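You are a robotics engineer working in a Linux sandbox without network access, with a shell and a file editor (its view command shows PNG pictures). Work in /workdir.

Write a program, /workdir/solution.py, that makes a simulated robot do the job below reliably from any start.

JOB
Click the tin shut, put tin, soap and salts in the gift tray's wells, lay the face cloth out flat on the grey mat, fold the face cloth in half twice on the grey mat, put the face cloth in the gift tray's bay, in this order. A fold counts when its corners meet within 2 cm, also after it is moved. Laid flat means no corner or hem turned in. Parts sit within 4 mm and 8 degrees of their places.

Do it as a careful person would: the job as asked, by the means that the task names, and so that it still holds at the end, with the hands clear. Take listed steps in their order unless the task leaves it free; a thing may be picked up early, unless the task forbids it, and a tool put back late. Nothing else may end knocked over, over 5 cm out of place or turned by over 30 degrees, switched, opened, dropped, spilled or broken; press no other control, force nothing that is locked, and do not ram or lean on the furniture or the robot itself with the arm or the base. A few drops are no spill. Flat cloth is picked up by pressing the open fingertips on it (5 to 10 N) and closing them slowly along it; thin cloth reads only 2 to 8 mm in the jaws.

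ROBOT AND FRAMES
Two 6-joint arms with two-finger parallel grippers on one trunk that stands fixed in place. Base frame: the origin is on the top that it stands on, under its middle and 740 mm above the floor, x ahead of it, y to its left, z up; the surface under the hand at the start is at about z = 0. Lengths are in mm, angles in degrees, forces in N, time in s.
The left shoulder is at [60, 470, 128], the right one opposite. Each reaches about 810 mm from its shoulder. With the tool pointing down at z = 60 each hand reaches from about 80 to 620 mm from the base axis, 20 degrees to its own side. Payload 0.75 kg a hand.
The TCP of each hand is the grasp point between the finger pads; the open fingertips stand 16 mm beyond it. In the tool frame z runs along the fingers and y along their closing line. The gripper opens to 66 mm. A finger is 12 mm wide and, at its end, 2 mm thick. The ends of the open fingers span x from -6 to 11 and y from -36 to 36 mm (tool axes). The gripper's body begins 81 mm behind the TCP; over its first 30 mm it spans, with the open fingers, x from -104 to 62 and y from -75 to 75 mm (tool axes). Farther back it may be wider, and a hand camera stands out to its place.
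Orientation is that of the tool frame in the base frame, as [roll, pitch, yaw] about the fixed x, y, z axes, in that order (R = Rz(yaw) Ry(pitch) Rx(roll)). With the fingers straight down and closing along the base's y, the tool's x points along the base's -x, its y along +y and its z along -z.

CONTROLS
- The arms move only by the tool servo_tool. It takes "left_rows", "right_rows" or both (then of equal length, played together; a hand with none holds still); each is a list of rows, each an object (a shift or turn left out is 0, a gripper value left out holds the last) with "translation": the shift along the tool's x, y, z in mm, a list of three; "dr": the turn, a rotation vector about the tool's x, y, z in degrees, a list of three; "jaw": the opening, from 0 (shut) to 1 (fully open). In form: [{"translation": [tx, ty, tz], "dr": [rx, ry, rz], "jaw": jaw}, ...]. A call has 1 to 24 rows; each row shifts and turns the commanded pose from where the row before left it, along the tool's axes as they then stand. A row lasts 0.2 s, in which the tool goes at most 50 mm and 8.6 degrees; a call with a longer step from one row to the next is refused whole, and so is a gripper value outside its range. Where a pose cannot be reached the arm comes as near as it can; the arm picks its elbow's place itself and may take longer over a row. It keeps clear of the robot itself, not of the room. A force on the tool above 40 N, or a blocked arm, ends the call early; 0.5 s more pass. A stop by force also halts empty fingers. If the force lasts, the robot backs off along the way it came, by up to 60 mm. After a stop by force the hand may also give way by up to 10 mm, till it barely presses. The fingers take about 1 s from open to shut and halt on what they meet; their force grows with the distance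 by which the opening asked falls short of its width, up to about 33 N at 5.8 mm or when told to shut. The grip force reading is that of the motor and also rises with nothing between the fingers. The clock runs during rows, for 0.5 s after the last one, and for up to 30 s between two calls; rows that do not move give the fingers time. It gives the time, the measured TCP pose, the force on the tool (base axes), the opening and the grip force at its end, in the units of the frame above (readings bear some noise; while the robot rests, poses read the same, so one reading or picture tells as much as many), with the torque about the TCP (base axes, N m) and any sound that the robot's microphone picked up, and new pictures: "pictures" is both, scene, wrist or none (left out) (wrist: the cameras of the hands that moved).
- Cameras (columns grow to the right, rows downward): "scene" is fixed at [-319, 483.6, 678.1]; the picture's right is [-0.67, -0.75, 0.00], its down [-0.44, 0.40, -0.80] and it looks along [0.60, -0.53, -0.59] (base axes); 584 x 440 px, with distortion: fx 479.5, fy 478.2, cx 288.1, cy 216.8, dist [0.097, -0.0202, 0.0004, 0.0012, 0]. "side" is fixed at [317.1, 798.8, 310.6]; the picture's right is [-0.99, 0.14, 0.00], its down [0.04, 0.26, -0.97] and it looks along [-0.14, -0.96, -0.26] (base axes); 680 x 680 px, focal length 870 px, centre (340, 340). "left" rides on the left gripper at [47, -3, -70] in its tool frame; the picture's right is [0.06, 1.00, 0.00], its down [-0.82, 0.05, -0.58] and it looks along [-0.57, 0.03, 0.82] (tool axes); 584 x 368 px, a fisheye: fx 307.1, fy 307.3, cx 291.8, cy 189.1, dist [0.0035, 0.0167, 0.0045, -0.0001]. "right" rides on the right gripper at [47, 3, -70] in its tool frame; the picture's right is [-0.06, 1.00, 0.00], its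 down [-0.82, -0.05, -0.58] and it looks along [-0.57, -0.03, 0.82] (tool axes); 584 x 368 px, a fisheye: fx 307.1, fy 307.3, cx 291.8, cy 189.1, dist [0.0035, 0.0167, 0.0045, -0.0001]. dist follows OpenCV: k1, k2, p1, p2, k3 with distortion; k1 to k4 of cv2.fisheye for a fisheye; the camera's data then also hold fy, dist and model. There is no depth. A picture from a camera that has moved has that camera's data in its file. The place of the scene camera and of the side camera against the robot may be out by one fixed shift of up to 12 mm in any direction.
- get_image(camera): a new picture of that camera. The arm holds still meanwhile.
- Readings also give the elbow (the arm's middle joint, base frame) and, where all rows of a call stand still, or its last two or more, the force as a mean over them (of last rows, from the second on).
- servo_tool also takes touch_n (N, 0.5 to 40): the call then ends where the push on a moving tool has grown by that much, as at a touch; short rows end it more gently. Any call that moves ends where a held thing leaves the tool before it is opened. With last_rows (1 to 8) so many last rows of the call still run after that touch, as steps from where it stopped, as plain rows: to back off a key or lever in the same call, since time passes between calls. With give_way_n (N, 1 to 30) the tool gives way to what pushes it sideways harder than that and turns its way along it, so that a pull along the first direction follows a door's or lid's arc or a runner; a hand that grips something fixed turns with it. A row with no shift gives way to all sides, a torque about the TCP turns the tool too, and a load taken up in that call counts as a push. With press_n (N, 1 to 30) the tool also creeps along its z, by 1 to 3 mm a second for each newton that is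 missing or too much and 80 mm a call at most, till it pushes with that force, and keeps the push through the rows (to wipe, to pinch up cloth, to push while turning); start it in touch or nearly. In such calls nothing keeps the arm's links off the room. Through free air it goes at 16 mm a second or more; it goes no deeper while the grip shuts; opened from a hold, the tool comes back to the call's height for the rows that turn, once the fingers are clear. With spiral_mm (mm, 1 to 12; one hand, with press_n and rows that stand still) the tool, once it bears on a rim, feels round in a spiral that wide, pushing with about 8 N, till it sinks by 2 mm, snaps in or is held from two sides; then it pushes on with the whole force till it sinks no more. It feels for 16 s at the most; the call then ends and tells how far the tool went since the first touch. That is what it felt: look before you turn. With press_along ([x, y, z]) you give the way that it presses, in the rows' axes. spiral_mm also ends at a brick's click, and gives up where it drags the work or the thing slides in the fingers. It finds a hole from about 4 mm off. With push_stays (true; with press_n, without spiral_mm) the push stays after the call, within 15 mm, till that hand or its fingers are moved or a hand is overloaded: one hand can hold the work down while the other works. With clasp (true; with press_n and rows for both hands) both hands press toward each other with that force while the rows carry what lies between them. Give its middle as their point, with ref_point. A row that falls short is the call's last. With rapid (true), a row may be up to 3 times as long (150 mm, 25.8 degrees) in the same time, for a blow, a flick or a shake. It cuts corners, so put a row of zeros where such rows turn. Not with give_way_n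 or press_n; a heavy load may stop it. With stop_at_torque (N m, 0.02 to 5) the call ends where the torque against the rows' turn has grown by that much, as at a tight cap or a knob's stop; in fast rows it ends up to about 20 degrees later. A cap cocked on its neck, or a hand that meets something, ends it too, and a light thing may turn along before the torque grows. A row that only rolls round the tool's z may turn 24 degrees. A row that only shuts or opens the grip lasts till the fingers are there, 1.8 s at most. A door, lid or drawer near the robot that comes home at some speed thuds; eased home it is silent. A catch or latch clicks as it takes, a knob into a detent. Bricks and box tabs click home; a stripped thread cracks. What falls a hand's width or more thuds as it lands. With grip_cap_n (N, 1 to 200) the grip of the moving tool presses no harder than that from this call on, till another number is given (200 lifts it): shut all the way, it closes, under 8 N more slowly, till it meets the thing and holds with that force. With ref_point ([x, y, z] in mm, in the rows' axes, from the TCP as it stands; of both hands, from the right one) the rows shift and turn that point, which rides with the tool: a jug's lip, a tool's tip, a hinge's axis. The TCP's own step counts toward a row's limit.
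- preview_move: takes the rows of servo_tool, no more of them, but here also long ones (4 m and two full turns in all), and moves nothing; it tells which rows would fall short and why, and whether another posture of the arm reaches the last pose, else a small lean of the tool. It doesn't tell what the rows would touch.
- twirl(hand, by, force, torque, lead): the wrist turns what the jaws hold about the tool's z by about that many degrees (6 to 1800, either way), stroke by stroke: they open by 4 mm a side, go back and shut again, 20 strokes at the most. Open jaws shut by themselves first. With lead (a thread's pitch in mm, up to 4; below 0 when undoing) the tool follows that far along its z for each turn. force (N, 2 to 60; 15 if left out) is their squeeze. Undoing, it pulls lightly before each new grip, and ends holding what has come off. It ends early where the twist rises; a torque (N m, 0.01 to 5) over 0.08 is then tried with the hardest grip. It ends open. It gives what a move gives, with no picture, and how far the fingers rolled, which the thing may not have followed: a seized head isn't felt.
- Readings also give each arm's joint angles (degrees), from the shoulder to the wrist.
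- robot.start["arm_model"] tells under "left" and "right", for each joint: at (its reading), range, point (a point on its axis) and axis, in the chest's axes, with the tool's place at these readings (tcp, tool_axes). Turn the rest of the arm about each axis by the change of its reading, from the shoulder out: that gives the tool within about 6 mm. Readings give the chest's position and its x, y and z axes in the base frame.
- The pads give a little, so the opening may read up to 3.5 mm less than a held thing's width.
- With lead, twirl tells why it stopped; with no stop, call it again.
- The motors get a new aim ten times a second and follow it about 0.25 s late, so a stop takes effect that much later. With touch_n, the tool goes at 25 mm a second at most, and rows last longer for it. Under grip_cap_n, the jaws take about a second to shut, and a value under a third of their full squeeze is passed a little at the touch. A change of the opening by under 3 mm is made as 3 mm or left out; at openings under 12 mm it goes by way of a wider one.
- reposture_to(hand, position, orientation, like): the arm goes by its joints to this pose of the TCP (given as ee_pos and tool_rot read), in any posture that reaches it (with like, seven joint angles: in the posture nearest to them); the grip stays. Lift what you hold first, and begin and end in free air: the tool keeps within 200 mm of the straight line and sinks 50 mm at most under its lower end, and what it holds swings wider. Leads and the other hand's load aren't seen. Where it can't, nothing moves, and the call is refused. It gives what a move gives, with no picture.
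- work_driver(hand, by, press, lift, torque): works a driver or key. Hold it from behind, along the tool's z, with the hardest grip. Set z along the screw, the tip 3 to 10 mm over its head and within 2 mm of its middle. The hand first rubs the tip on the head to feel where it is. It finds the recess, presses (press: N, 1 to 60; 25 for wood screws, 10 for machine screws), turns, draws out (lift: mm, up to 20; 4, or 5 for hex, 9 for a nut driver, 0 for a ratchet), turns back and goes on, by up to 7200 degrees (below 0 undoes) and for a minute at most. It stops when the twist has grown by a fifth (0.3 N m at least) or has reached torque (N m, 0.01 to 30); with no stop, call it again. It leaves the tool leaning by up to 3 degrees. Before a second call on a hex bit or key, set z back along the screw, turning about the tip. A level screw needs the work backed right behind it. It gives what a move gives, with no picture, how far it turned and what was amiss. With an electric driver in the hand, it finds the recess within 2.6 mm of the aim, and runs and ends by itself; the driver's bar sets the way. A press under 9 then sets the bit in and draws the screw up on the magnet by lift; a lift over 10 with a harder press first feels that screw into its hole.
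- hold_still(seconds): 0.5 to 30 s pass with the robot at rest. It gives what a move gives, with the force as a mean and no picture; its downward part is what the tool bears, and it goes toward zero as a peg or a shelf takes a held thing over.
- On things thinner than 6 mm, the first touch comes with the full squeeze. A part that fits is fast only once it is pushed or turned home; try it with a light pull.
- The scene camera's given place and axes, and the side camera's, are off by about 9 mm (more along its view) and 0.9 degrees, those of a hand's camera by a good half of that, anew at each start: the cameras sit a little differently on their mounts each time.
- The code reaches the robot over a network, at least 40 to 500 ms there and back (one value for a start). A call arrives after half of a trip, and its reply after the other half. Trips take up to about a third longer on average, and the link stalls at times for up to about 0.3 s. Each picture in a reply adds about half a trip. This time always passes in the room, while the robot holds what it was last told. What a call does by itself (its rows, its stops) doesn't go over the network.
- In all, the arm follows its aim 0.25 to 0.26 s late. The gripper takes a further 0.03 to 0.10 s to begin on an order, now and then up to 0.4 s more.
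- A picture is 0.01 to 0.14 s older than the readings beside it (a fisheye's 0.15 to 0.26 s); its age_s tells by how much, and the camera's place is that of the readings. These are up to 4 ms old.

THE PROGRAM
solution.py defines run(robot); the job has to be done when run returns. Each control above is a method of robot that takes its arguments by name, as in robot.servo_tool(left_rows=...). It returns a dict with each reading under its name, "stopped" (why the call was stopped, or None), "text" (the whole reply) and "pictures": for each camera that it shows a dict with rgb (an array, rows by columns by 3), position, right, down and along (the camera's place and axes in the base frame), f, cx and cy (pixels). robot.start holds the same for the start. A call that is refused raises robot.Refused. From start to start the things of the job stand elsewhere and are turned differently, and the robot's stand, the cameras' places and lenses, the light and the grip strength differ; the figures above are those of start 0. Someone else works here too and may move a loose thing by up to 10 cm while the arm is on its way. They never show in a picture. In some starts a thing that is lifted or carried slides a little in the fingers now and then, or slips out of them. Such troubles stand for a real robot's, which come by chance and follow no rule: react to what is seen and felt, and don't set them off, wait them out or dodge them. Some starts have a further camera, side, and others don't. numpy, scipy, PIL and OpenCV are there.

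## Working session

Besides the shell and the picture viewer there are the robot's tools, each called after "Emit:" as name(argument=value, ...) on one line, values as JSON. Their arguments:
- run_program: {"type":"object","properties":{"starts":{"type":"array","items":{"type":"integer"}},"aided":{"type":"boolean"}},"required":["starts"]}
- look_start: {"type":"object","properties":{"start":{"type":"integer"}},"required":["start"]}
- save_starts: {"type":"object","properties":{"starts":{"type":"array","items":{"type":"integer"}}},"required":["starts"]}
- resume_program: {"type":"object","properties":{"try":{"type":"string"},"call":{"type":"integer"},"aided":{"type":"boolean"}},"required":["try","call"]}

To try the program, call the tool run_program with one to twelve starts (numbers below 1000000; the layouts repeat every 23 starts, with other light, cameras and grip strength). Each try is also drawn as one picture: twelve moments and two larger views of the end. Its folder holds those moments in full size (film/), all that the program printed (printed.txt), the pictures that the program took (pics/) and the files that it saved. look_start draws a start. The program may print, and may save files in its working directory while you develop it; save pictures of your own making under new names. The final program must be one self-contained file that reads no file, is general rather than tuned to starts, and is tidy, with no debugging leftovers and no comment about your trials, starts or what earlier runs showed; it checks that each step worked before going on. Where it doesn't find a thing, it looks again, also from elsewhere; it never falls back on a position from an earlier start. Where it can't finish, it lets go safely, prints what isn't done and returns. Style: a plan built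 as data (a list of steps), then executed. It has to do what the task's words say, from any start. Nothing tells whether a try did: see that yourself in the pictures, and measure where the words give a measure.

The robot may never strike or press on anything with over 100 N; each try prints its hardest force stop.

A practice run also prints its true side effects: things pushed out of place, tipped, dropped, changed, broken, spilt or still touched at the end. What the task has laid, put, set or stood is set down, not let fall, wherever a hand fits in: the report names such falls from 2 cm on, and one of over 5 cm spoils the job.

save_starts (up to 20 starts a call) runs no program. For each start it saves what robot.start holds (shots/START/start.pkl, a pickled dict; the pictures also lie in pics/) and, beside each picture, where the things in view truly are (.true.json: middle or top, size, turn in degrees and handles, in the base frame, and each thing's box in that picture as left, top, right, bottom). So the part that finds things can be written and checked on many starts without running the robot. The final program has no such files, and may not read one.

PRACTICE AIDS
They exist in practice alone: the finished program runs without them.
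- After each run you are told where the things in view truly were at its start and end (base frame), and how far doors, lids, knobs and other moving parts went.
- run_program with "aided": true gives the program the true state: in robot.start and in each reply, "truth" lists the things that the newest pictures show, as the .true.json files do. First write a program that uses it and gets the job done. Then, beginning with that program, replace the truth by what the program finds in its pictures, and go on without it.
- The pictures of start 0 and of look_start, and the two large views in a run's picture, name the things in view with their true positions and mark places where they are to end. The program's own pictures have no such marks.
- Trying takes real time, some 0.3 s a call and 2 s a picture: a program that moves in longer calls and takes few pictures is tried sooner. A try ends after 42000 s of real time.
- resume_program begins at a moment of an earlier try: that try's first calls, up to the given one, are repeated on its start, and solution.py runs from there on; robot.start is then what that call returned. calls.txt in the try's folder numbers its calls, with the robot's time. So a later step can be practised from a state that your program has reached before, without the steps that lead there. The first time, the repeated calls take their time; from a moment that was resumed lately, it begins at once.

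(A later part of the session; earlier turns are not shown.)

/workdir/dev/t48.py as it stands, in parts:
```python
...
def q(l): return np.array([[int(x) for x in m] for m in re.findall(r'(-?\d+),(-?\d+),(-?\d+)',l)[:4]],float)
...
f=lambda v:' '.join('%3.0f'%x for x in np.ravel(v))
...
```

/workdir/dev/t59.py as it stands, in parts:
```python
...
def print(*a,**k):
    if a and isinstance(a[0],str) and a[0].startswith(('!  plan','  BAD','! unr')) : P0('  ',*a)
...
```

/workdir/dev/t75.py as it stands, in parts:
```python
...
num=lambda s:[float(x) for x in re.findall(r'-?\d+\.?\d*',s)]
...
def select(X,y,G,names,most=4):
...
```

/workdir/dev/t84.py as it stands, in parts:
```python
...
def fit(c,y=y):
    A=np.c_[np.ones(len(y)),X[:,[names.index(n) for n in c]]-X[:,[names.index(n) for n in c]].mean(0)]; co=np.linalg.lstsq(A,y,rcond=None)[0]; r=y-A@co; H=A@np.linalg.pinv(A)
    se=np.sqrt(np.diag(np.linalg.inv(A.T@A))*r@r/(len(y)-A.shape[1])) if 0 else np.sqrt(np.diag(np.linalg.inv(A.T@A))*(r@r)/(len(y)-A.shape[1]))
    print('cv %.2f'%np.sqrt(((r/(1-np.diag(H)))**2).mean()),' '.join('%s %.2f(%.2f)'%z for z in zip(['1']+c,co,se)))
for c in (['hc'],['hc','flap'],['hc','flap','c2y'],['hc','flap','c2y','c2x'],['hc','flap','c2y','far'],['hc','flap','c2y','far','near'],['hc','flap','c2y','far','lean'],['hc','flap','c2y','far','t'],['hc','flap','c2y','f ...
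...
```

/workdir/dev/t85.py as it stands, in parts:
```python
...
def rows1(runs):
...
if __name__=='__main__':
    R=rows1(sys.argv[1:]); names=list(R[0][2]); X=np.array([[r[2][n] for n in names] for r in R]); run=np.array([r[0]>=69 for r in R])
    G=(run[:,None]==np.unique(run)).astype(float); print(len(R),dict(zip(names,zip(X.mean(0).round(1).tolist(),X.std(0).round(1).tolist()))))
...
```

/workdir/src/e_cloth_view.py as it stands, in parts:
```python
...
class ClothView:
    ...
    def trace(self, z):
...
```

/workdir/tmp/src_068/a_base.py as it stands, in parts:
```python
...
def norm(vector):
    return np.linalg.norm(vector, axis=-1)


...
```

```bash
cd /workdir && python3 dev/t85.py 64 65 66 67 68 69 2>&1 | head -12 | cut -c1-900; python3 dev/t75.py 64 65 67 68 69 | cut -c1-600
```

```text
skip /workdir/runs/066_start200
skip /workdir/runs/067_start210
67 {'far': (278.1, 2.5), 'left': (279.6, 1.8), 'near': (281.1, 2.4), 'right': (280.3, 1.9), 'px': (-13.7, 4.8), 'py': (-5.9, 3.8), 'askew': (1.7, 1.3), 'draw': (39.2, 9.5), 'tl': (11.5, 5.1), 'el': (4.3, 1.3), 'tr': (2.6, 3.3), 'er': (7.7, 1.1), 'gl': (4.4, 0.9), 'gr': (7.8, 0.9), 'klx': (-4.9, 1.5), 'kly': (-6.2, 1.9), 'krx': (-3.3, 0.9), 'kry': (2.3, 1.2), 'ky': (-1.9, 1.3), 'kdy': (8.5, 1.9), 'kdx': (1.6, 1.7), 'kx': (-4.1, 0.9), 'g_x': (-2.5, 1.3), 'g_dx': (-0.6, 2.7), 'g_y': (2.0, 1.5), 'g_dy': (3.0, 4.1), 'a_x': (-0.4, 2.1), 'a_dx': (0.5, 4.9), 'a_y': (4.8, 4.2), 'a_dy': (2.3, 3.2), 'fl': (41.8, 2.0), 'dfl': (1.0, 2.4), 'ty': (-146.0, 25.6), 'tx': (390.1, 3.1), 'tdx': (-0.8, 6.3), 'dny': (-0.0, 0.5), 'dnx': (1.2, 0.5), 'dndx': (-0.5, 1.1), 'TRUEshear': (10.6, 32.6)}
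s 31.6 [12.48  8.08]
sR 29.9 [14.44 10.08]
ds 4.0 +tdx 3.8 +fl 3.6 +dfl 3.3 +askew 2.9 +tl 2.6 [ 4.04  3.4   0.3  -0.73 -0.37 -1.41  0.19]
over 7.0 +g_dy 6.4 [-1.72 -0.33  0.73]
odiff 8.7 +tx 8.3 [20.01 18.36  1.11]
a 10.4 +g_dy 9.8 [8.18 9.36 0.96]
b 5.2 +tdx 4.7 +dfl 4.1 +gl 3.9 +px 3.7 [11.79  9.22  0.31 -0.83 -1.24 -0.23]
L 0 138   3   0  -5   8 | ty -160 tl   12 tr    0 a_dx   12 a_y   -8 a_dy    4 g_y    2 ky   -2 kdy    9 dfl    2 TRUEshear    1
L 0 161   9   6  -2  18 | ty -161 tl   12 tr    0 a_dx    2 a_y    5 a_dy    4 g_y   -0 ky   -3 kdy   10 dfl    4 TRUEshear   -0
57 {'dw': -1.1, 'w': 140.2, 'wr': 139.6, 'far': 283.8, 'near': 283.1, 'draw': 25.8, 'lean': 42.8, 'etilt': 9.1, 'gap': 8.5, 'tkx': 1.2, 'tky': 2.7, 'tkz': 5.1, 'c1x': -1.5, 'c1y': -1.4, 'c2x': -8.5, 'c2y': -9.2, 'flap': 48.2, 'dnx': 0.6, 'dny': -0.1, 'dnz': 0.3, 'tx': 196.0, 'ty': -302.5}
t 6.3 +dw 5.5 +wr 5.2 +tx 5.0 [ 2.08  7.8   2.62 -4.06  1.92 -1.62  0.33]
p 4.3 +near 3.6 +c2y 3.5 +c1x 3.4 [-2.68 -2.58 -2.08 -4.57 -0.14  0.42  0.47]
a_al 4.8 +w 4.5 +tkz 4.3 [-12.51 -12.84 -13.11 -12.64   1.25   2.  ]
a_ac 8.6 +c2x 7.8 [ 5.94  4.6   3.83  2.63 -0.46]
b_al 5.3 [6.92 7.09 6.78 5.82]
b_ac 4.0 +dw 2.9 +wr 2.5 +near 2.4 +tkx 2.3 [10.17 10.12  9.93  9.84 -1.42  1.02  0.21  0.79]
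loss 33.8 [-41.33 -23.73 -23.35 -22.27]
dac 4.4 +etilt 4.2 [-4.6  -3.24 -4.42 -4.59 -0.33]
c1al 5.3 +c2x 4.2 +tx 4.1 +dw 4.0 +c2y 3.8 [3.45 4.02 4.12 2.47 0.23 0.27 0.41 0.39]
c0al 4.6 +c2y 4.3 +c1x 4.1 [ -8.96  -9.15  -8.46 -11.06   0.37   0.56]
```

```bash
cd /workdir && sed -i 's/R=rows1(sys.argv\[1:\]); names/R=[r for r in rows1(sys.argv[1:]) if abs(r[2]["TRUEshear"])<30]; names/' dev/t85.py && python3 dev/t85.py 65 66 67 68 69 2>&1 | cut -c1-400 | sed -n '3,80p'
```

```text
55 {'far': (278.3, 2.7), 'left': (279.7, 1.8), 'near': (280.9, 2.4), 'right': (280.3, 2.0), 'px': (-13.5, 5.0), 'py': (-5.6, 4.1), 'askew': (1.6, 1.0), 'draw': (39.6, 9.9), 'tl': (11.1, 5.0), 'el': (4.4, 1.4), 'tr': (2.8, 3.3), 'er': (7.7, 1.0), 'gl': (4.4, 0.9), 'gr': (7.8, 0.9), 'klx': (-5.0, 1.4), 'kly': (-5.9, 1.7), 'krx': (-3.3, 0.9), 'kry': (2.3, 1.1), 'ky': (-1.8, 1.1), 'kdy': (8.2, 1.7), '
s 2.7 +fl 2.4 +a_dx 2.3 [ 8.47  7.95 -0.81  0.19]
sR 3.1 +g_x 2.8 +right 2.6 +far 2.5 [10.73  9.71  1.04  0.49  0.34]
ds 2.0 +tdx 1.8 +g_x 1.7 +right 1.5 +a_dx 1.5 [ 4.5   3.61  0.15  0.71  0.39 -0.11]
over 3.0 +g_dy 1.9 +tr 1.7 [-2.13 -0.1   0.43  0.31]
odiff 6.2 +el 5.8 +dndx 5.4 +tdx 4.7 +fl 4.5 +left 4.3 [19.64 19.28 -1.73 -1.66  0.63 -1.47 -0.83]
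a 4.7 +g_dy 3.5 +fl 3.4 +dny 3.2 +tdx 3.1 [ 7.74  9.36  0.44 -1.29  1.95  0.2 ]
b 4.0 +tr 3.4 +tdx 2.9 +el 2.8 +dndx 2.7 [12.03  9.46 -0.51  0.36 -0.69 -0.71]
L 0 161   9   6  -2  18 | ty -161 tl   12 tr    0 a_dx    2 a_y    5 a_dy    4 g_y   -0 ky   -3 kdy   10 dfl    4 TRUEshear   -0
L 0 207  11   8   0  21 | ty -153 tl   12 tr    0 a_dx    5 a_y    6 a_dy    4 g_y    2 ky   -2 kdy    7 dfl    3 TRUEshear    2
L 0 230   9   6  -2  20 | ty -155 tl   12 tr    0 a_dx    1 a_y    4 a_dy    2 g_y    3 ky   -1 kdy    6 dfl    0 TRUEshear    2
L 0 253   7   5  -4  11 | ty -152 tl   12 tr    0 a_dx   -1 a_y    5 a_dy    2 g_y    0 ky   -2 kdy    8 dfl    3 TRUEshear    2
L 1 185   8   6   0  14 | ty -126 tl    4 tr    8 a_dx   -3 a_y    9 a_dy    5 g_y    0 ky   -1 kdy   10 dfl    1 TRUEshear   10
L 1 208  14  12  -2  26 | ty -120 tl    4 tr    8 a_dx    0 a_y    7 a_dy    1 g_y    0 ky   -1 kdy    8 dfl    0 TRUEshear    8
L 1 231  14  12   4  23 | ty -123 tl    4 tr    8 a_dx    6 a_y    3 a_dy    1 g_y   -0 ky   -0 kdy    9 dfl    4 TRUEshear    6
L 1 254  14  10   4  27 | ty -125 tl    4 tr    8 a_dx   -7 a_y    8 a_dy    4 g_y   -1 ky   -2 kdy    9 dfl   -2 TRUEshear    1
L 2 163   7   6   2  11 | ty -136 tl    8 tr    8 a_dx   -6 a_y    4 a_dy   -3 g_y    2 ky   -2 kdy    7 dfl    0 TRUEshear    6
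L 2 209   7   6   0  12 | ty -134 tl    8 tr    4 a_dx   -9 a_y    5 a_dy    3 g_y    2 ky   -2 kdy   10 dfl    1 TRUEshear    6
L 2 232  10   8  -1  16 | ty -134 tl    8 tr    4 a_dx   -6 a_y    5 a_dy    1 g_y    1 ky   -1 kdy    8 dfl    1 TRUEshear    6
L 2 255   8   7   1  10 | ty -139 tl   12 tr    4 a_dx   -5 a_y    4 a_dy    1 g_y    2 ky   -2 kdy    8 dfl    3 TRUEshear    4
L 3 164   9   6  -2  18 | ty -161 tl   16 tr    0 a_dx   -1 a_y    9 a_dy    6 g_y    5 ky   -3 kdy   10 dfl    0 TRUEshear   10
L 3 233  11  10  -4  20 | ty -166 tl   16 tr    0 a_dx    4 a_y    8 a_dy    2 g_y    2 ky   -3 kdy   10 dfl    2 TRUEshear   10
L 3 256  11   9  -2  20 | ty -167 tl   16 tr    0 a_dx   10 a_y    5 a_dy    1 g_y    3 ky   -2 kdy    7 dfl    1 TRUEshear   10
L 4 165  12  10  -7  26 | ty -169 tl   16 tr    0 a_dx    4 a_y    3 a_dy   -3 g_y    4 ky   -2 kdy   11 dfl   -1 TRUEshear   12
L 4 211   9   6  -9  16 | ty -167 tl   16 tr    0 a_dx   -2 a_y   10 a_dy   -1 g_y    3 ky   -3 kdy    8 dfl   -2 TRUEshear   14
L 4 234  11  10  -8  25 | ty -166 tl   16 tr    0 a_dx   -4 a_y    6 a_dy   -3 g_y    4 ky   -2 kdy    7 dfl    0 TRUEshear   10
L 4 257   6   5  -6  11 | ty -161 tl   16 tr    0 a_dx    7 a_y    8 a_dy   -7 g_y    3 ky   -3 kdy    8 dfl    0 TRUEshear   21
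L 5 166  11  10   0  17 | ty  -77 tl    4 tr    8 a_dx    4 a_y    3 a_dy   -0 g_y    1 ky    0 kdy    7 dfl    4 TRUEshear    8
L 5 189   6   4  -1  14 | ty  -72 tl    4 tr    8 a_dx   -1 a_y    4 a_dy   -3 g_y    1 ky    0 kdy    8 dfl    2 TRUEshear    3
L 5 212   9   8   2  14 | ty  -77 tl    4 tr    8 a_dx    1 a_y    5 a_dy    4 g_y    1 ky    0 kdy    7 dfl    3 TRUEshear   15
L 5 235   9   8   3  18 | ty  -82 tl    4 tr    8 a_dx    2 a_y    2 a_dy    2 g_y    1 ky    0 kdy    9 dfl    3 TRUEshear    9
L 5 258  16  14   6  33 | ty  -80 tl    4 tr    4 a_dx   10 a_y   -2 a_dy    4 g_y    1 ky   -2 kdy    7 dfl    5 TRUEshear    0
L 6 167  18  14   0  30 | ty -141 tl    8 tr    4 a_dx    1 a_y    0 a_dy    3 g_y    1 ky   -2 kdy    9 dfl   -3 TRUEshear   -0
L 6 190  13  11  -1  28 | ty -138 tl    8 tr    4 a_dx    2 a_y   -3 a_dy    2 g_y    1 ky   -1 kdy    8 dfl    1 TRUEshear   -5
L 6 213  12  11  -0  15 | ty -156 tl   16 tr    0 a_dx   -1 a_y    1 a_dy    9 g_y    0 ky   -1 kdy   10 dfl   -3 TRUEshear    4
L 6 236  18  14  -2  31 | ty -135 tl    8 tr    4 a_dx    0 a_y    2 a_dy    6 g_y    0 ky   -2 kdy    9 dfl   -2 TRUEshear   -2
L 6 259  15  12   2  31 | ty -142 tl   12 tr    0 a_dx    9 a_y   -4 a_dy    3 g_y    0 ky   -2 kdy    9 dfl   -1 TRUEshear   -0
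L 7 191   9   8  -6  19 | ty -164 tl   16 tr    0 a_dx    2 a_y    8 a_dy    5 g_y    3 ky   -2 kdy    7 dfl   -1 TRUEshear   10
L 7 214  12  10  -4  25 | ty -161 tl   16 tr    0 a_dx    1 a_y   10 a_dy    2 g_y    4 ky   -3 kdy    8 dfl   -1 TRUEshear   12
L 7 260  10   8  -4  20 | ty -160 tl   16 tr    0 a_dx    3 a_y    8 a_dy    3 g_y    3 ky   -3 kdy    6 dfl    1 TRUEshear   13
L 8 169   6   4  -0   9 | ty -132 tl    8 tr    4 a_dx   -3 a_y    4 a_dy    2 g_y    3 ky   -0 kdy    7 dfl    1 TRUEshear    4
L 8 192   9   7  -3  16 | ty -135 tl    8 tr    4 a_dx    8 a_y    2 a_dy    1 g_y    3 ky   -2 kdy    5 dfl    3 TRUEshear    8
L 8 238   7   5  -2  12 | ty -136 tl    8 tr    8 a_dx    1 a_y    1 a_dy   -2 g_y    4 ky    0 kdy    6 dfl    3 TRUEshear    4
L 9 216  11   8  -6  21 | ty -164 tl   16 tr    0 a_dx    5 a_y    6 a_dy    3 g_y    2 ky   -3 kdy    8 dfl    2 TRUEshear    8
L 9 262   9   6  -2  15 | ty -167 tl   16 tr    0 a_dx   -4 a_y    7 a_dy    4 g_y    1 ky   -2 kdy    9 dfl   -1 TRUEshear    7
L10 171  11   8  -2  21 | ty -134 tl    8 tr    4 a_dx   -0 a_y    3 a_dy    2 g_y    2 ky   -3 kdy   10 dfl    2 TRUEshear    0
L10 194  10   8  -2  16 | ty -126 tl    4 tr    8 a_dx   -8 a_y    8 a_dy    3 g_y    3 ky    0 kdy    8 dfl   -2 TRUEshear    4
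L10 217  10   8   0  14 | ty -126 tl    4 tr    8 a_dx   -1 a_y    2 a_dy   -5 g_y    2 ky   -2 kdy    7 dfl    0 TRUEshear    3
L10 263  11  10   0  23 | ty -125 tl    4 tr    8 a_dx   -2 a_y    9 a_dy    2 g_y    3 ky   -1 kdy   10 dfl   -0 TRUEshear    4
L11 195   7   4  -6  13 | ty -172 tl   20 tr    0 a_dx    2 a_y    3 a_dy   -2 g_y    3 ky   -5 kdy   16 dfl   -0 TRUEshear    6
L11 218  10   6  -8  16 | ty -171 tl   16 tr    0 a_dx   -3 a_y   10 a_dy   -1 g_y    2 ky   -3 kdy   10 dfl   -3 TRUEshear   10
L11 264   8   6  -2  16 | ty -172 tl   16 tr    0 a_dx    3 a_y    0 a_dy    2 g_y    3 ky   -2 kdy    8 dfl    2 TRUEshear    6
L12 219  12  10  -2  24 | ty -167 tl   16 tr    0 a_dx   -1 a_y   10 a_dy    3 g_y    4 ky   -4 kdy    7 dfl   -0 TRUEshear   10
L12 265   6   5  -1  14 | ty -169 tl   16 tr    0 a_dx   -3 a_y    8 a_dy    3 g_y    4 ky   -3 kdy    8 dfl   -1 TRUEshear   10
L13 174  16  12  -2  29 | ty -164 tl   16 tr    0 a_dx   -6 a_y   11 a_dy    5 g_y    4 ky   -2 kdy    7 dfl   -3 TRUEshear    9
L13 197  10   6  -4  21 | ty -168 tl   16 tr    0 a_dx   -7 a_y   13 a_dy    6 g_y    1 ky   -2 kdy    8 dfl   -4 TRUEshear   14
L13 243  12  10  -4  25 | ty -165 tl   16 tr    0 a_dx    5 a_y    3 a_dy    5 g_y    2 ky   -2 kdy    9 dfl    5 TRUEshear    9
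L14 175   8   8  -0  17 | ty -149 tl   12 tr    0 a_dx   -1 a_y    3 a_dy   12 g_y   -1 ky   -1 kdy    6 dfl   -1 TRUEshear    8
L14 244  16  13  -3  26 | ty -133 tl    8 tr    0 a_dx    2 a_y    2 a_dy    5 g_y    1 ky   -2 kdy    6 dfl    2 TRUEshear    2
L17 178  11   8  -3  22 | ty -183 tl   20 tr    0 a_dx   -2 a_y    6 a_dy    2 g_y   -1 ky   -4 kdy    9 dfl    2 TRUEshear    4
L18 202   8   8   0  20 | ty -141 tl    8 tr    4 a_dx   -7 a_y    9 a_dy    8 g_y    2 ky   -2 kdy    7 dfl   -1 TRUEshear    3
L18 248  13  11   1  26 | ty -138 tl    8 tr    4 a_dx    0 a_y    6 a_dy    4 g_y    3 ky   -1 kdy    8 dfl    2 TRUEshear    6
L19 180  12  10   0  20 | ty -148 tl   12 tr    0 a_dx    0 a_y    8 a_dy    3 g_y    4 ky   -2 kdy    7 dfl    0 TRUEshear    8
```

```bash
cd /workdir && cat > dev/t87.py <<'E'
exec(open('/workdir/dev/t75.py').read().split("if __name__")[0])
out=[]
for run in (65,66,67,68,69):
   for d in sorted(glob.glob('/workdir/runs/%03d_*'%int(run)),key=lambda d:int(d.split('start')[1])):
    T=[l[1:].strip() for l in open(d+'/trace.txt') if l.startswith('!')]
    try: e=next(i for i,l in enumerate(T) if l.startswith('done'))
    except StopIteration: continue
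    b=max(i for i in range(e) if T[i].startswith('plan')); S={l.split()[0]:l for l in T[b:e+1]}
    Q={k:q(S[k].split(']')[-1] if k not in('done','open') else S[k]) for k in ('plan','took','taut','apex','down','open','done')}
    P=Q['plan']
    if abs((P[1]-P[0])[1])>40: continue
    cs=[num(l) for l in T[b:e] if l.startswith('corner')]
    if len(cs)<4 or min(map(len,cs))<2: continue
    n=lambda v:np.linalg.norm(v[:2])
    X={}
    for k in('plan','took','taut'): X['sh_'+k]=(n(Q[k][0]-Q[k][2])-n(Q[k][1]-Q[k][3]))/2**.5
    for k in('plan','took','taut','apex','down','done'):
        X['lrot_'+k]=(Q[k][0]-Q[k][3])[0]
    for k in('plan','took','taut','apex','down','open'):
        X['s_'+k]=((Q[k][1]-Q[k][0])[1]+(Q[k][2]-Q[k][3])[1])/2
        X['od_'+k]=(Q[k][1]-Q[k][0])[0]-(Q[k][2]-Q[k][3])[0]
    X['ly_apex']=(Q['apex'][0,1]+Q['apex'][3,1])/2+139; X['lx_apex']=(Q['apex'][0,0]+Q['apex'][3,0])/2
    X['a_y']=(cs[2][1]+cs[3][1])/2; X['a_dx']=cs[3][0]-cs[2][0]
    D=Q['done']; a,c=D[1]-D[0],D[2]-D[3]
    out.append((run,int(d.split('start')[1]),X,dict(s=(a[1]+c[1])/2,od=a[0]-c[0],phi=(a[1]+c[1])/4+(a[0]-c[0])/4.8)))
names=list(out[0][2]); X=np.array([[r[2][n] for n in names] for r in out]); run=np.array([r[0]>=69 for r in out]); G=(run[:,None]==np.unique(run)).astype(float)
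y=np.array([r[3]['phi'] for r in out]); print(len(y),y.std())
for k,n in enumerate(names): print('%10s %6.1f %5.1f r=%.2f'%(n,X[:,k].mean(),X[:,k].std(),np.corrcoef(X[:,k],y)[0,1]))
use=[k for k,n in enumerate(names) if not n.endswith(('down','open','done'))]
print(select(X[:,use],y,G,[names[k] for k in use],5))
use=[k for k,n in enumerate(names) if n.endswith(('plan')) or n.startswith('a_')]
print(select(X[:,use],y,G,[names[k] for k in use],5))
E
python3 dev/t87.py
```

```text
55 2.42196199560865
   sh_plan    5.5   3.4 r=-0.48
   sh_took    0.1   2.3 r=-0.49
   sh_taut    1.3   2.2 r=-0.48
 lrot_plan   -1.7   3.8 r=-0.02
 lrot_took   -2.8   3.9 r=-0.21
 lrot_taut    1.0   4.2 r=-0.25
 lrot_apex    0.5   4.4 r=-0.23
 lrot_down    0.3   4.4 r=-0.23
 lrot_done    0.4   4.4 r=-0.26
    s_plan    6.5   4.8 r=-0.30
   od_plan    1.4   2.4 r=-0.08
    s_took    4.5   3.7 r=-0.22
   od_took   -4.2   2.9 r=0.39
    s_taut    2.6   3.9 r=-0.14
   od_taut   -4.9   2.9 r=0.39
    s_apex    1.6   2.8 r=0.12
   od_apex    0.0   5.3 r=0.46
    s_down    5.5   2.0 r=0.56
   od_down    2.6   4.9 r=0.47
    s_open    8.8   4.1 r=0.73
   od_open   15.3   5.2 r=0.53
   ly_apex   -0.2   2.0 r=0.06
   lx_apex   -3.5   5.1 r=-0.43
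       a_y    5.2   3.5 r=-0.23
      a_dx    0.1   4.5 r=0.29
('2.5 +sh_took 2.2 +od_taut 2.0', array([ 8.39,  7.76, -0.5 ,  0.29]))
('2.5 +sh_plan 2.2', array([ 8.36,  7.88, -0.35]))
```

```bash
cd /workdir && cat > dev/t88.py <<'E'
exec(open('/workdir/dev/t85.py').read().split("if __name__")[0].replace('''exec(open('/workdir/dev/t75.py').read().split("''','''exec(open('/workdir/dev/t75.py').read().split("if __name__")[0])#''')+'' if 0 else open('/workdir/dev/t85.py').read().rsplit("if __name__",1)[0])
R=[r for r in rows1([65,66,67,68,69]) if abs(r[2]["TRUEshear"])<30]
names=list(R[0][2]); X=np.array([[r[2][n] for n in names] for r in R]); run=np.array([r[0]>=69 for r in R]); G=(run[:,None]==np.unique(run)).astype(float)
def fit(c,k):
    y=np.array([r[3][k] for r in R]); Z=X[:,[names.index(n) for n in c]]
    A=np.c_[G,Z-Z.mean(0)]; co=np.linalg.lstsq(A,y,rcond=None)[0]; r=y-A@co; H=A@np.linalg.pinv(A)
    se=np.sqrt(np.diag(np.linalg.inv(A.T@A))*(r@r)/(len(y)-A.shape[1]))
    print(k,'cv %.2f'%np.sqrt(((r/(1-np.diag(H)))**2).mean()),' '.join('%s %.2f(%.2f)'%z for z in zip(['old','new']+c,co,se)))
for k in('over','a','b'):
  for c in ([],['tl'],['ty'],['tr'],['g_dy'],['g_dy','tl'],['g_dy','tl','fl'],['tl','fl'],['tl','tr'],['ky'],['kx'],['gl'],['gr'],['draw'],['tl','draw'],['tl','g_dx']): fit(c,k)
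print(np.corrcoef(X[:,[names.index(n) for n in('g_dy','tl','tr','ty','fl','far','draw')]].T))
for r in sorted(R,key=lambda r:r[2]['ty']): print(r[1],r[1]%23,' '.join('%s%5.0f'%(n,r[2][n]) for n in('ty','tl','tr','g_dy','far','fl','draw')),r[3]['over'])
E
python3 dev/t88.py
```

```text
skip /workdir/runs/066_start200
skip /workdir/runs/067_start210
over cv 3.03 old -2.01(0.45) new -0.54(0.86)
over cv 2.18 old -2.12(0.32) new -0.15(0.61) tl -0.41(0.06)
over cv 2.27 old -2.08(0.34) new -0.29(0.64) ty 0.08(0.01)
over cv 2.44 old -2.13(0.36) new -0.13(0.69) tr 0.54(0.10)
over cv 1.91 old -2.08(0.28) new -0.29(0.54) g_dy 0.53(0.06)
over cv 1.71 old -2.12(0.25) new -0.15(0.48) g_dy 0.38(0.06) tl -0.22(0.06)
over cv 1.71 old -2.13(0.25) new -0.12(0.47) g_dy 0.31(0.08) tl -0.22(0.06) fl -0.28(0.19)
over cv 1.92 old -2.14(0.28) new -0.07(0.53) tl -0.32(0.05) fl -0.73(0.18)
over cv 2.23 old -2.12(0.33) new -0.17(0.62) tl -0.47(0.13) tr -0.10(0.20)
over cv 2.37 old -2.18(0.35) new 0.05(0.67) ky 1.67(0.28)
over cv 3.11 old -2.02(0.46) new -0.50(0.89) kx -0.10(0.46)
over cv 3.03 old -2.04(0.45) new -0.43(0.86) gl 0.46(0.45)
over cv 3.20 old -2.05(0.46) new -0.40(0.90) gr 0.26(0.46)
over cv 3.04 old -2.02(0.43) new -0.51(0.82) draw 0.09(0.04)
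over cv 2.11 old -2.12(0.30) new -0.14(0.58) tl -0.40(0.05) draw 0.07(0.03)
over cv 2.16 old -2.16(0.32) new 0.01(0.60) tl -0.42(0.06) g_dx -0.18(0.10)
a cv 4.68 old 7.81(0.69) new 9.08(1.30)
a cv 4.14 old 7.70(0.61) new 9.50(1.15) tl -0.44(0.11)
a cv 4.30 old 7.75(0.62) new 9.33(1.18) ty 0.07(0.02)
a cv 4.50 old 7.72(0.66) new 9.41(1.26) tr 0.43(0.18)
a cv 3.51 old 7.72(0.51) new 9.42(0.97) g_dy 0.70(0.11)
a cv 3.51 old 7.70(0.51) new 9.49(0.97) g_dy 0.62(0.13) tl -0.12(0.11)
a cv 3.40 old 7.67(0.49) new 9.59(0.93) g_dy 0.39(0.16) tl -0.12(0.11) fl -0.92(0.38)
a cv 3.54 old 7.66(0.51) new 9.65(0.98) tl -0.24(0.10) fl -1.48(0.32)
a cv 4.03 old 7.75(0.58) new 9.33(1.11) tl -0.92(0.23) tr -0.82(0.35)
a cv 4.35 old 7.66(0.64) new 9.64(1.22) ky 1.58(0.51)
a cv 4.85 old 7.78(0.70) new 9.20(1.35) kx -0.27(0.70)
a cv 4.71 old 7.83(0.70) new 9.01(1.33) gl -0.30(0.69)
a cv 4.93 old 7.89(0.70) new 8.80(1.37) gr -0.51(0.69)
a cv 4.70 old 7.80(0.68) new 9.12(1.28) draw 0.10(0.06)
a cv 4.11 old 7.70(0.60) new 9.51(1.14) tl -0.42(0.11) draw 0.08(0.05)
a cv 4.28 old 7.71(0.61) new 9.45(1.17) tl -0.44(0.11) g_dx 0.06(0.19)
b cv 4.00 old 11.84(0.60) new 10.17(1.14)
b cv 3.53 old 11.94(0.53) new 9.79(1.00) tl 0.39(0.09)
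b cv 3.51 old 11.91(0.52) new 9.92(0.99) ty -0.08(0.02)
b cv 3.40 old 11.98(0.51) new 9.66(0.96) tr -0.66(0.14)
b cv 3.76 old 11.89(0.56) new 9.99(1.05) g_dy -0.36(0.11)
b cv 3.59 old 11.94(0.53) new 9.80(1.00) g_dy -0.14(0.14) tl 0.32(0.12)
b cv 3.64 old 11.93(0.53) new 9.83(1.00) g_dy -0.23(0.17) tl 0.32(0.12) fl -0.35(0.41)
b cv 3.62 old 11.94(0.53) new 9.80(1.01) tl 0.40(0.10) fl -0.02(0.33)
b cv 3.45 old 11.98(0.51) new 9.67(0.97) tl 0.02(0.20) tr -0.63(0.31)
b cv 3.51 old 12.01(0.53) new 9.55(1.00) ky -1.76(0.42)
b cv 4.04 old 11.83(0.61) new 10.20(1.18) kx -0.08(0.62)
b cv 3.86 old 11.92(0.59) new 9.86(1.12) gl -1.23(0.58)
b cv 3.96 old 12.00(0.60) new 9.59(1.17) gr -1.04(0.59)
b cv 4.02 old 11.85(0.59) new 10.14(1.12) draw -0.09(0.05)
b cv 3.54 old 11.94(0.52) new 9.79(0.99) tl 0.38(0.09) draw -0.07(0.05)
b cv 3.39 old 12.04(0.50) new 9.43(0.95) tl 0.40(0.09) g_dx 0.43(0.16)
[[ 1.   -0.6   0.42  0.56 -0.69  0.66  0.4 ]
 [-0.6   1.   -0.9  -0.88  0.42 -0.49 -0.1 ]
 [ 0.42 -0.9   1.    0.81 -0.24  0.26  0.05]
 [ 0.56 -0.88  0.81  1.   -0.37  0.38  0.12]
 [-0.69  0.42 -0.24 -0.37  1.   -0.5  -0.31]
 [ 0.66 -0.49  0.26  0.38 -0.5   1.   -0.03]
 [ 0.4  -0.1   0.05  0.12 -0.31 -0.03  1.  ]]
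178 17 ty -183 tl   20 tr    0 g_dy    1 far  281 fl   41 draw   39 -3.0
195 11 ty -172 tl   20 tr    0 g_dy   -2 far  277 fl   43 draw   32 -6.5
264 11 ty -172 tl   16 tr    0 g_dy    2 far  280 fl   44 draw   32 -2.0
218 11 ty -171 tl   16 tr    0 g_dy   -3 far  276 fl   43 draw   34 -8.0
265 12 ty -169 tl   16 tr    0 g_dy    2 far  276 fl   43 draw   32 -1.0
165 4 ty -169 tl   16 tr    0 g_dy   -6 far  278 fl   43 draw   35 -7.0
197 13 ty -168 tl   16 tr    0 g_dy    4 far  274 fl   42 draw   56 -3.5
211 4 ty -167 tl   16 tr    0 g_dy  -10 far  274 fl   44 draw   31 -9.0
256 3 ty -167 tl   16 tr    0 g_dy    3 far  277 fl   43 draw   36 -2.0
262 9 ty -167 tl   16 tr    0 g_dy    2 far  277 fl   42 draw   36 -1.5
219 12 ty -167 tl   16 tr    0 g_dy    1 far  275 fl   44 draw   33 -2.0
234 4 ty -166 tl   16 tr    0 g_dy   -7 far  276 fl   45 draw   36 -8.5
233 3 ty -166 tl   16 tr    0 g_dy    2 far  276 fl   42 draw   35 -4.0
243 13 ty -165 tl   16 tr    0 g_dy    4 far  278 fl   42 draw   39 -3.5
174 13 ty -164 tl   16 tr    0 g_dy    2 far  274 fl   41 draw   40 -2.5
216 9 ty -164 tl   16 tr    0 g_dy    2 far  277 fl   41 draw   35 -5.5
191 7 ty -164 tl   16 tr    0 g_dy   -1 far  275 fl   42 draw   35 -5.5
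164 3 ty -161 tl   16 tr    0 g_dy    2 far  276 fl   41 draw   34 -2.0
257 4 ty -161 tl   16 tr    0 g_dy   -8 far  273 fl   43 draw   40 -5.5
161 0 ty -161 tl   12 tr    0 g_dy    2 far  279 fl   42 draw   36 -2.0
214 7 ty -161 tl   16 tr    0 g_dy    0 far  276 fl   42 draw   34 -3.5
260 7 ty -160 tl   16 tr    0 g_dy    1 far  277 fl   43 draw   34 -4.0
213 6 ty -156 tl   16 tr    0 g_dy    8 far  281 fl   39 draw   53 -0.5
230 0 ty -155 tl   12 tr    0 g_dy    4 far  280 fl   41 draw   36 -2.0
207 0 ty -153 tl   12 tr    0 g_dy    4 far  280 fl   41 draw   40 0.5
253 0 ty -152 tl   12 tr    0 g_dy    2 far  279 fl   42 draw   37 -3.5
175 14 ty -149 tl   12 tr    0 g_dy    7 far  283 fl   41 draw   50 -0.5
180 19 ty -148 tl   12 tr    0 g_dy    9 far  277 fl   41 draw   95 0.0
259 6 ty -142 tl   12 tr    0 g_dy    5 far  279 fl   39 draw   46 2.5
167 6 ty -141 tl    8 tr    4 g_dy    6 far  281 fl   39 draw   40 0.0
202 18 ty -141 tl    8 tr    4 g_dy    5 far  280 fl   39 draw   35 0.0
255 2 ty -139 tl   12 tr    4 g_dy    4 far  275 fl   41 draw   47 1.0
190 6 ty -138 tl    8 tr    4 g_dy    5 far  280 fl   39 draw   36 -1.0
248 18 ty -138 tl    8 tr    4 g_dy    6 far  279 fl   40 draw   33 1.0
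163 2 ty -136 tl    8 tr    8 g_dy    3 far  275 fl   41 draw   49 1.5
238 8 ty -136 tl    8 tr    8 g_dy   -1 far  275 fl   43 draw   34 -2.0
192 8 ty -135 tl    8 tr    4 g_dy    3 far  279 fl   43 draw   34 -3.0
236 6 ty -135 tl    8 tr    4 g_dy    7 far  283 fl   41 draw   38 -1.5
209 2 ty -134 tl    8 tr    4 g_dy    6 far  277 fl   41 draw   44 0.0
232 2 ty -134 tl    8 tr    4 g_dy    5 far  277 fl   41 draw   45 -1.0
171 10 ty -134 tl    8 tr    4 g_dy    4 far  279 fl   41 draw   34 -2.5
244 14 ty -133 tl    8 tr    0 g_dy   10 far  284 fl   39 draw   33 -3.0
169 8 ty -132 tl    8 tr    4 g_dy    2 far  279 fl   42 draw   36 -0.5
217 10 ty -126 tl    4 tr    8 g_dy    3 far  279 fl   44 draw   35 0.0
185 1 ty -126 tl    4 tr    8 g_dy    8 far  283 fl   39 draw   35 0.0
194 10 ty -126 tl    4 tr    8 g_dy    7 far  280 fl   42 draw   36 -2.0
254 1 ty -125 tl    4 tr    8 g_dy    7 far  278 fl   40 draw   57 3.5
263 10 ty -125 tl    4 tr    8 g_dy    2 far  279 fl   41 draw   35 0.5
231 1 ty -123 tl    4 tr    8 g_dy    5 far  282 fl   41 draw   37 3.5
208 1 ty -120 tl    4 tr    8 g_dy   11 far  281 fl   42 draw   52 -2.0
235 5 ty  -82 tl    4 tr    8 g_dy    6 far  281 fl   42 draw   38 3.0
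258 5 ty  -80 tl    4 tr    4 g_dy   11 far  284 fl   39 draw   39 5.5
212 5 ty  -77 tl    4 tr    8 g_dy    9 far  278 fl   39 draw   53 2.0
166 5 ty  -77 tl    4 tr    8 g_dy    5 far  278 fl   41 draw   35 0.5
189 5 ty  -72 tl    4 tr    8 g_dy    4 far  277 fl   43 draw   36 -1.0
```

```bash
cd /workdir && cat > dev/t89.py <<'E'
exec(open('/workdir/dev/t88.py').read().split("for k in('over'")[0])
for k in('over','a','b','s'):
  for c in (['ty','fl'],['ty','g_dy'],['ty','fl','dfl'],['tl','fl','dfl'],['tl','fl','dfl','g_dy']): fit(c,k)
E
python3 dev/t89.py; grep -c 'view' runs/069_*/trace.txt; for d in runs/06[89]_*; do awk '/step lay/{f=1} f&&/view/{n++} f&&/sheet/{print n; exit}' $d/trace.txt; done | tr '\n' ' '
```

```text
skip /workdir/runs/066_start200
skip /workdir/runs/067_start210
over cv 1.94 old -2.12(0.28) new -0.17(0.54) ty 0.06(0.01) fl -0.80(0.17)
over cv 1.71 old -2.10(0.25) new -0.22(0.48) ty 0.04(0.01) g_dy 0.40(0.06)
over cv 1.95 old -2.11(0.28) new -0.20(0.54) ty 0.05(0.01) fl -0.85(0.18) dfl 0.15(0.13)
over cv 1.90 old -2.13(0.28) new -0.13(0.53) tl -0.29(0.06) fl -0.79(0.18) dfl 0.21(0.12)
over cv 1.72 old -2.12(0.25) new -0.16(0.47) tl -0.20(0.06) fl -0.35(0.20) dfl 0.14(0.11) g_dy 0.29(0.08)
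a cv 3.59 old 7.68(0.52) new 9.57(0.99) ty 0.04(0.02) fl -1.55(0.32)
a cv 3.54 old 7.71(0.52) new 9.44(0.98) ty 0.02(0.02) g_dy 0.64(0.13)
a cv 3.66 old 7.68(0.52) new 9.55(1.00) ty 0.04(0.02) fl -1.59(0.33) dfl 0.10(0.25)
a cv 3.61 old 7.67(0.52) new 9.62(0.99) tl -0.22(0.11) fl -1.52(0.33) dfl 0.13(0.23)
a cv 3.48 old 7.68(0.50) new 9.58(0.94) tl -0.11(0.11) fl -0.93(0.40) dfl 0.04(0.23) g_dy 0.38(0.16)
b cv 3.60 old 11.91(0.53) new 9.91(1.00) ty -0.08(0.02) fl 0.05(0.32)
b cv 3.56 old 11.91(0.52) new 9.89(0.99) ty -0.06(0.02) g_dy -0.15(0.13)
b cv 3.65 old 11.90(0.53) new 9.95(1.00) ty -0.07(0.02) fl 0.11(0.33) dfl -0.20(0.25)
b cv 3.65 old 11.92(0.53) new 9.87(1.01) tl 0.35(0.11) fl 0.07(0.34) dfl -0.29(0.24)
b cv 3.69 old 11.91(0.53) new 9.89(1.00) tl 0.29(0.12) fl -0.24(0.43) dfl -0.24(0.24) g_dy -0.20(0.17)
s cv 2.44 old 8.38(0.36) new 8.26(0.68) ty -0.00(0.01) fl -0.78(0.22)
s cv 2.50 old 8.40(0.36) new 8.19(0.69) ty -0.01(0.01) g_dy 0.28(0.09)
s cv 2.49 old 8.38(0.36) new 8.26(0.68) ty 0.00(0.01) fl -0.77(0.23) dfl -0.03(0.17)
s cv 2.47 old 8.38(0.36) new 8.28(0.68) tl -0.02(0.07) fl -0.75(0.23) dfl -0.04(0.16)
s cv 2.47 old 8.38(0.36) new 8.26(0.68) tl 0.02(0.08) fl -0.53(0.29) dfl -0.08(0.16) g_dy 0.14(0.12)
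runs/069_start253/trace.txt:13
runs/069_start254/trace.txt:25
runs/069_start255/trace.txt:9
runs/069_start256/trace.txt:7
runs/069_start257/trace.txt:13
runs/069_start258/trace.txt:160
runs/069_start259/trace.txt:14
runs/069_start260/trace.txt:8
runs/069_start262/trace.txt:7
runs/069_start263/trace.txt:9
runs/069_start264/trace.txt:8
runs/069_start265/trace.txt:9
3 2 2 3 2 2 2 2 2 2 3 3 3 2 3 2 3 2 2 3 2 3 3 3 
```

```bash
cd /workdir && cat dev/ed.py && diff -rq src tmp/src_068 | head; grep -n "def park" -A14 src/d_world.py; grep -n "def can_stand" -A22 src/d_world.py
```

```text
def sub(f,a,b):
    f='/workdir/src/'+f if '/' not in f else f
    import glob
    f=glob.glob(f+'*')[0]; s=open(f).read(); assert s.count(a)==1,(f,a,s.count(a)); open(f,'w').write(s.replace(a,b))
Files src/e_cloth_view.py and tmp/src_068/e_cloth_view.py differ
Files src/h_hands.py and tmp/src_068/h_hands.py differ
Files src/i_folder.py and tmp/src_068/i_folder.py differ
70:    def park(self, arm, **options):
71-        rest = self.rest_pose(arm)
72-        if norm(arm.goal[:3] - rest[:3]) > 5 and not self.travel(arm, rest, **options):
73-            free = stance(arm.goal[:2] + [60, 0], arm.goal[2] + 80, arm.goal[3])
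74-            if not (self.rig.go(arm, free, speed=80) and self.travel(arm, rest, **options)):
75-                raise Trouble("the " + arm.side + " arm is held up")
76-
77-    def within_reach(self, arm, pose):
78-        """The pose, drawn at its height toward the arm's rest as far as it must be."""
79-        way = (self.rest_pose(arm) - pose) * [1, 1, 0, 1, 1, 1]
80-        return next((pose + way * share for share in np.arange(0, 1, 0.04) if arm.reaches(pose + way * share)), pose)
81-
82-    def travel(self, arm, pose, height=110, speed=220, **options):
83-        """Go to a pose by way of a safe height."""
84-        path = []
55:    def can_stand(self, arm, pose, room=15):
56-        return room_for_hand(pose, [other.base for other in self.arms]) > room and arm.reaches(pose)
57-
58-    def headroom(self, pose):
59-        """How far the hand's body stays above the tray and the filled wells."""
60-        points = carry(inverse(self.tray) @ tool_frame(pose), HAND_POINTS[2:])
61-        tops = np.where(outside_box(points, (0, 0), TRAY_SIZE) < 12, TRAY_TOP, 0.0)
62-        tops[outside_box(points, (0, TIN_WELL[1]), (186, 60)) < 18] = 68
63-        return (points[:, 2] - tops).min()
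64-
65-    def rest_pose(self, arm):
66-        """Out of the other arm's way, high over the table."""
67-        point = arm.base + [210, -0.1 * arm.base[1]]
68-        return stance(point, 220, arm.outward(point))
69-
70-    def park(self, arm, **options):
71-        rest = self.rest_pose(arm)
72-        if norm(arm.goal[:3] - rest[:3]) > 5 and not self.travel(arm, rest, **options):
73-            free = stance(arm.goal[:2] + [60, 0], arm.goal[2] + 80, arm.goal[3])
74-            if not (self.rig.go(arm, free, speed=80) and self.travel(arm, rest, **options)):
75-                raise Trouble("the " + arm.side + " arm is held up")
76-
77-    def within_reach(self, arm, pose):
```

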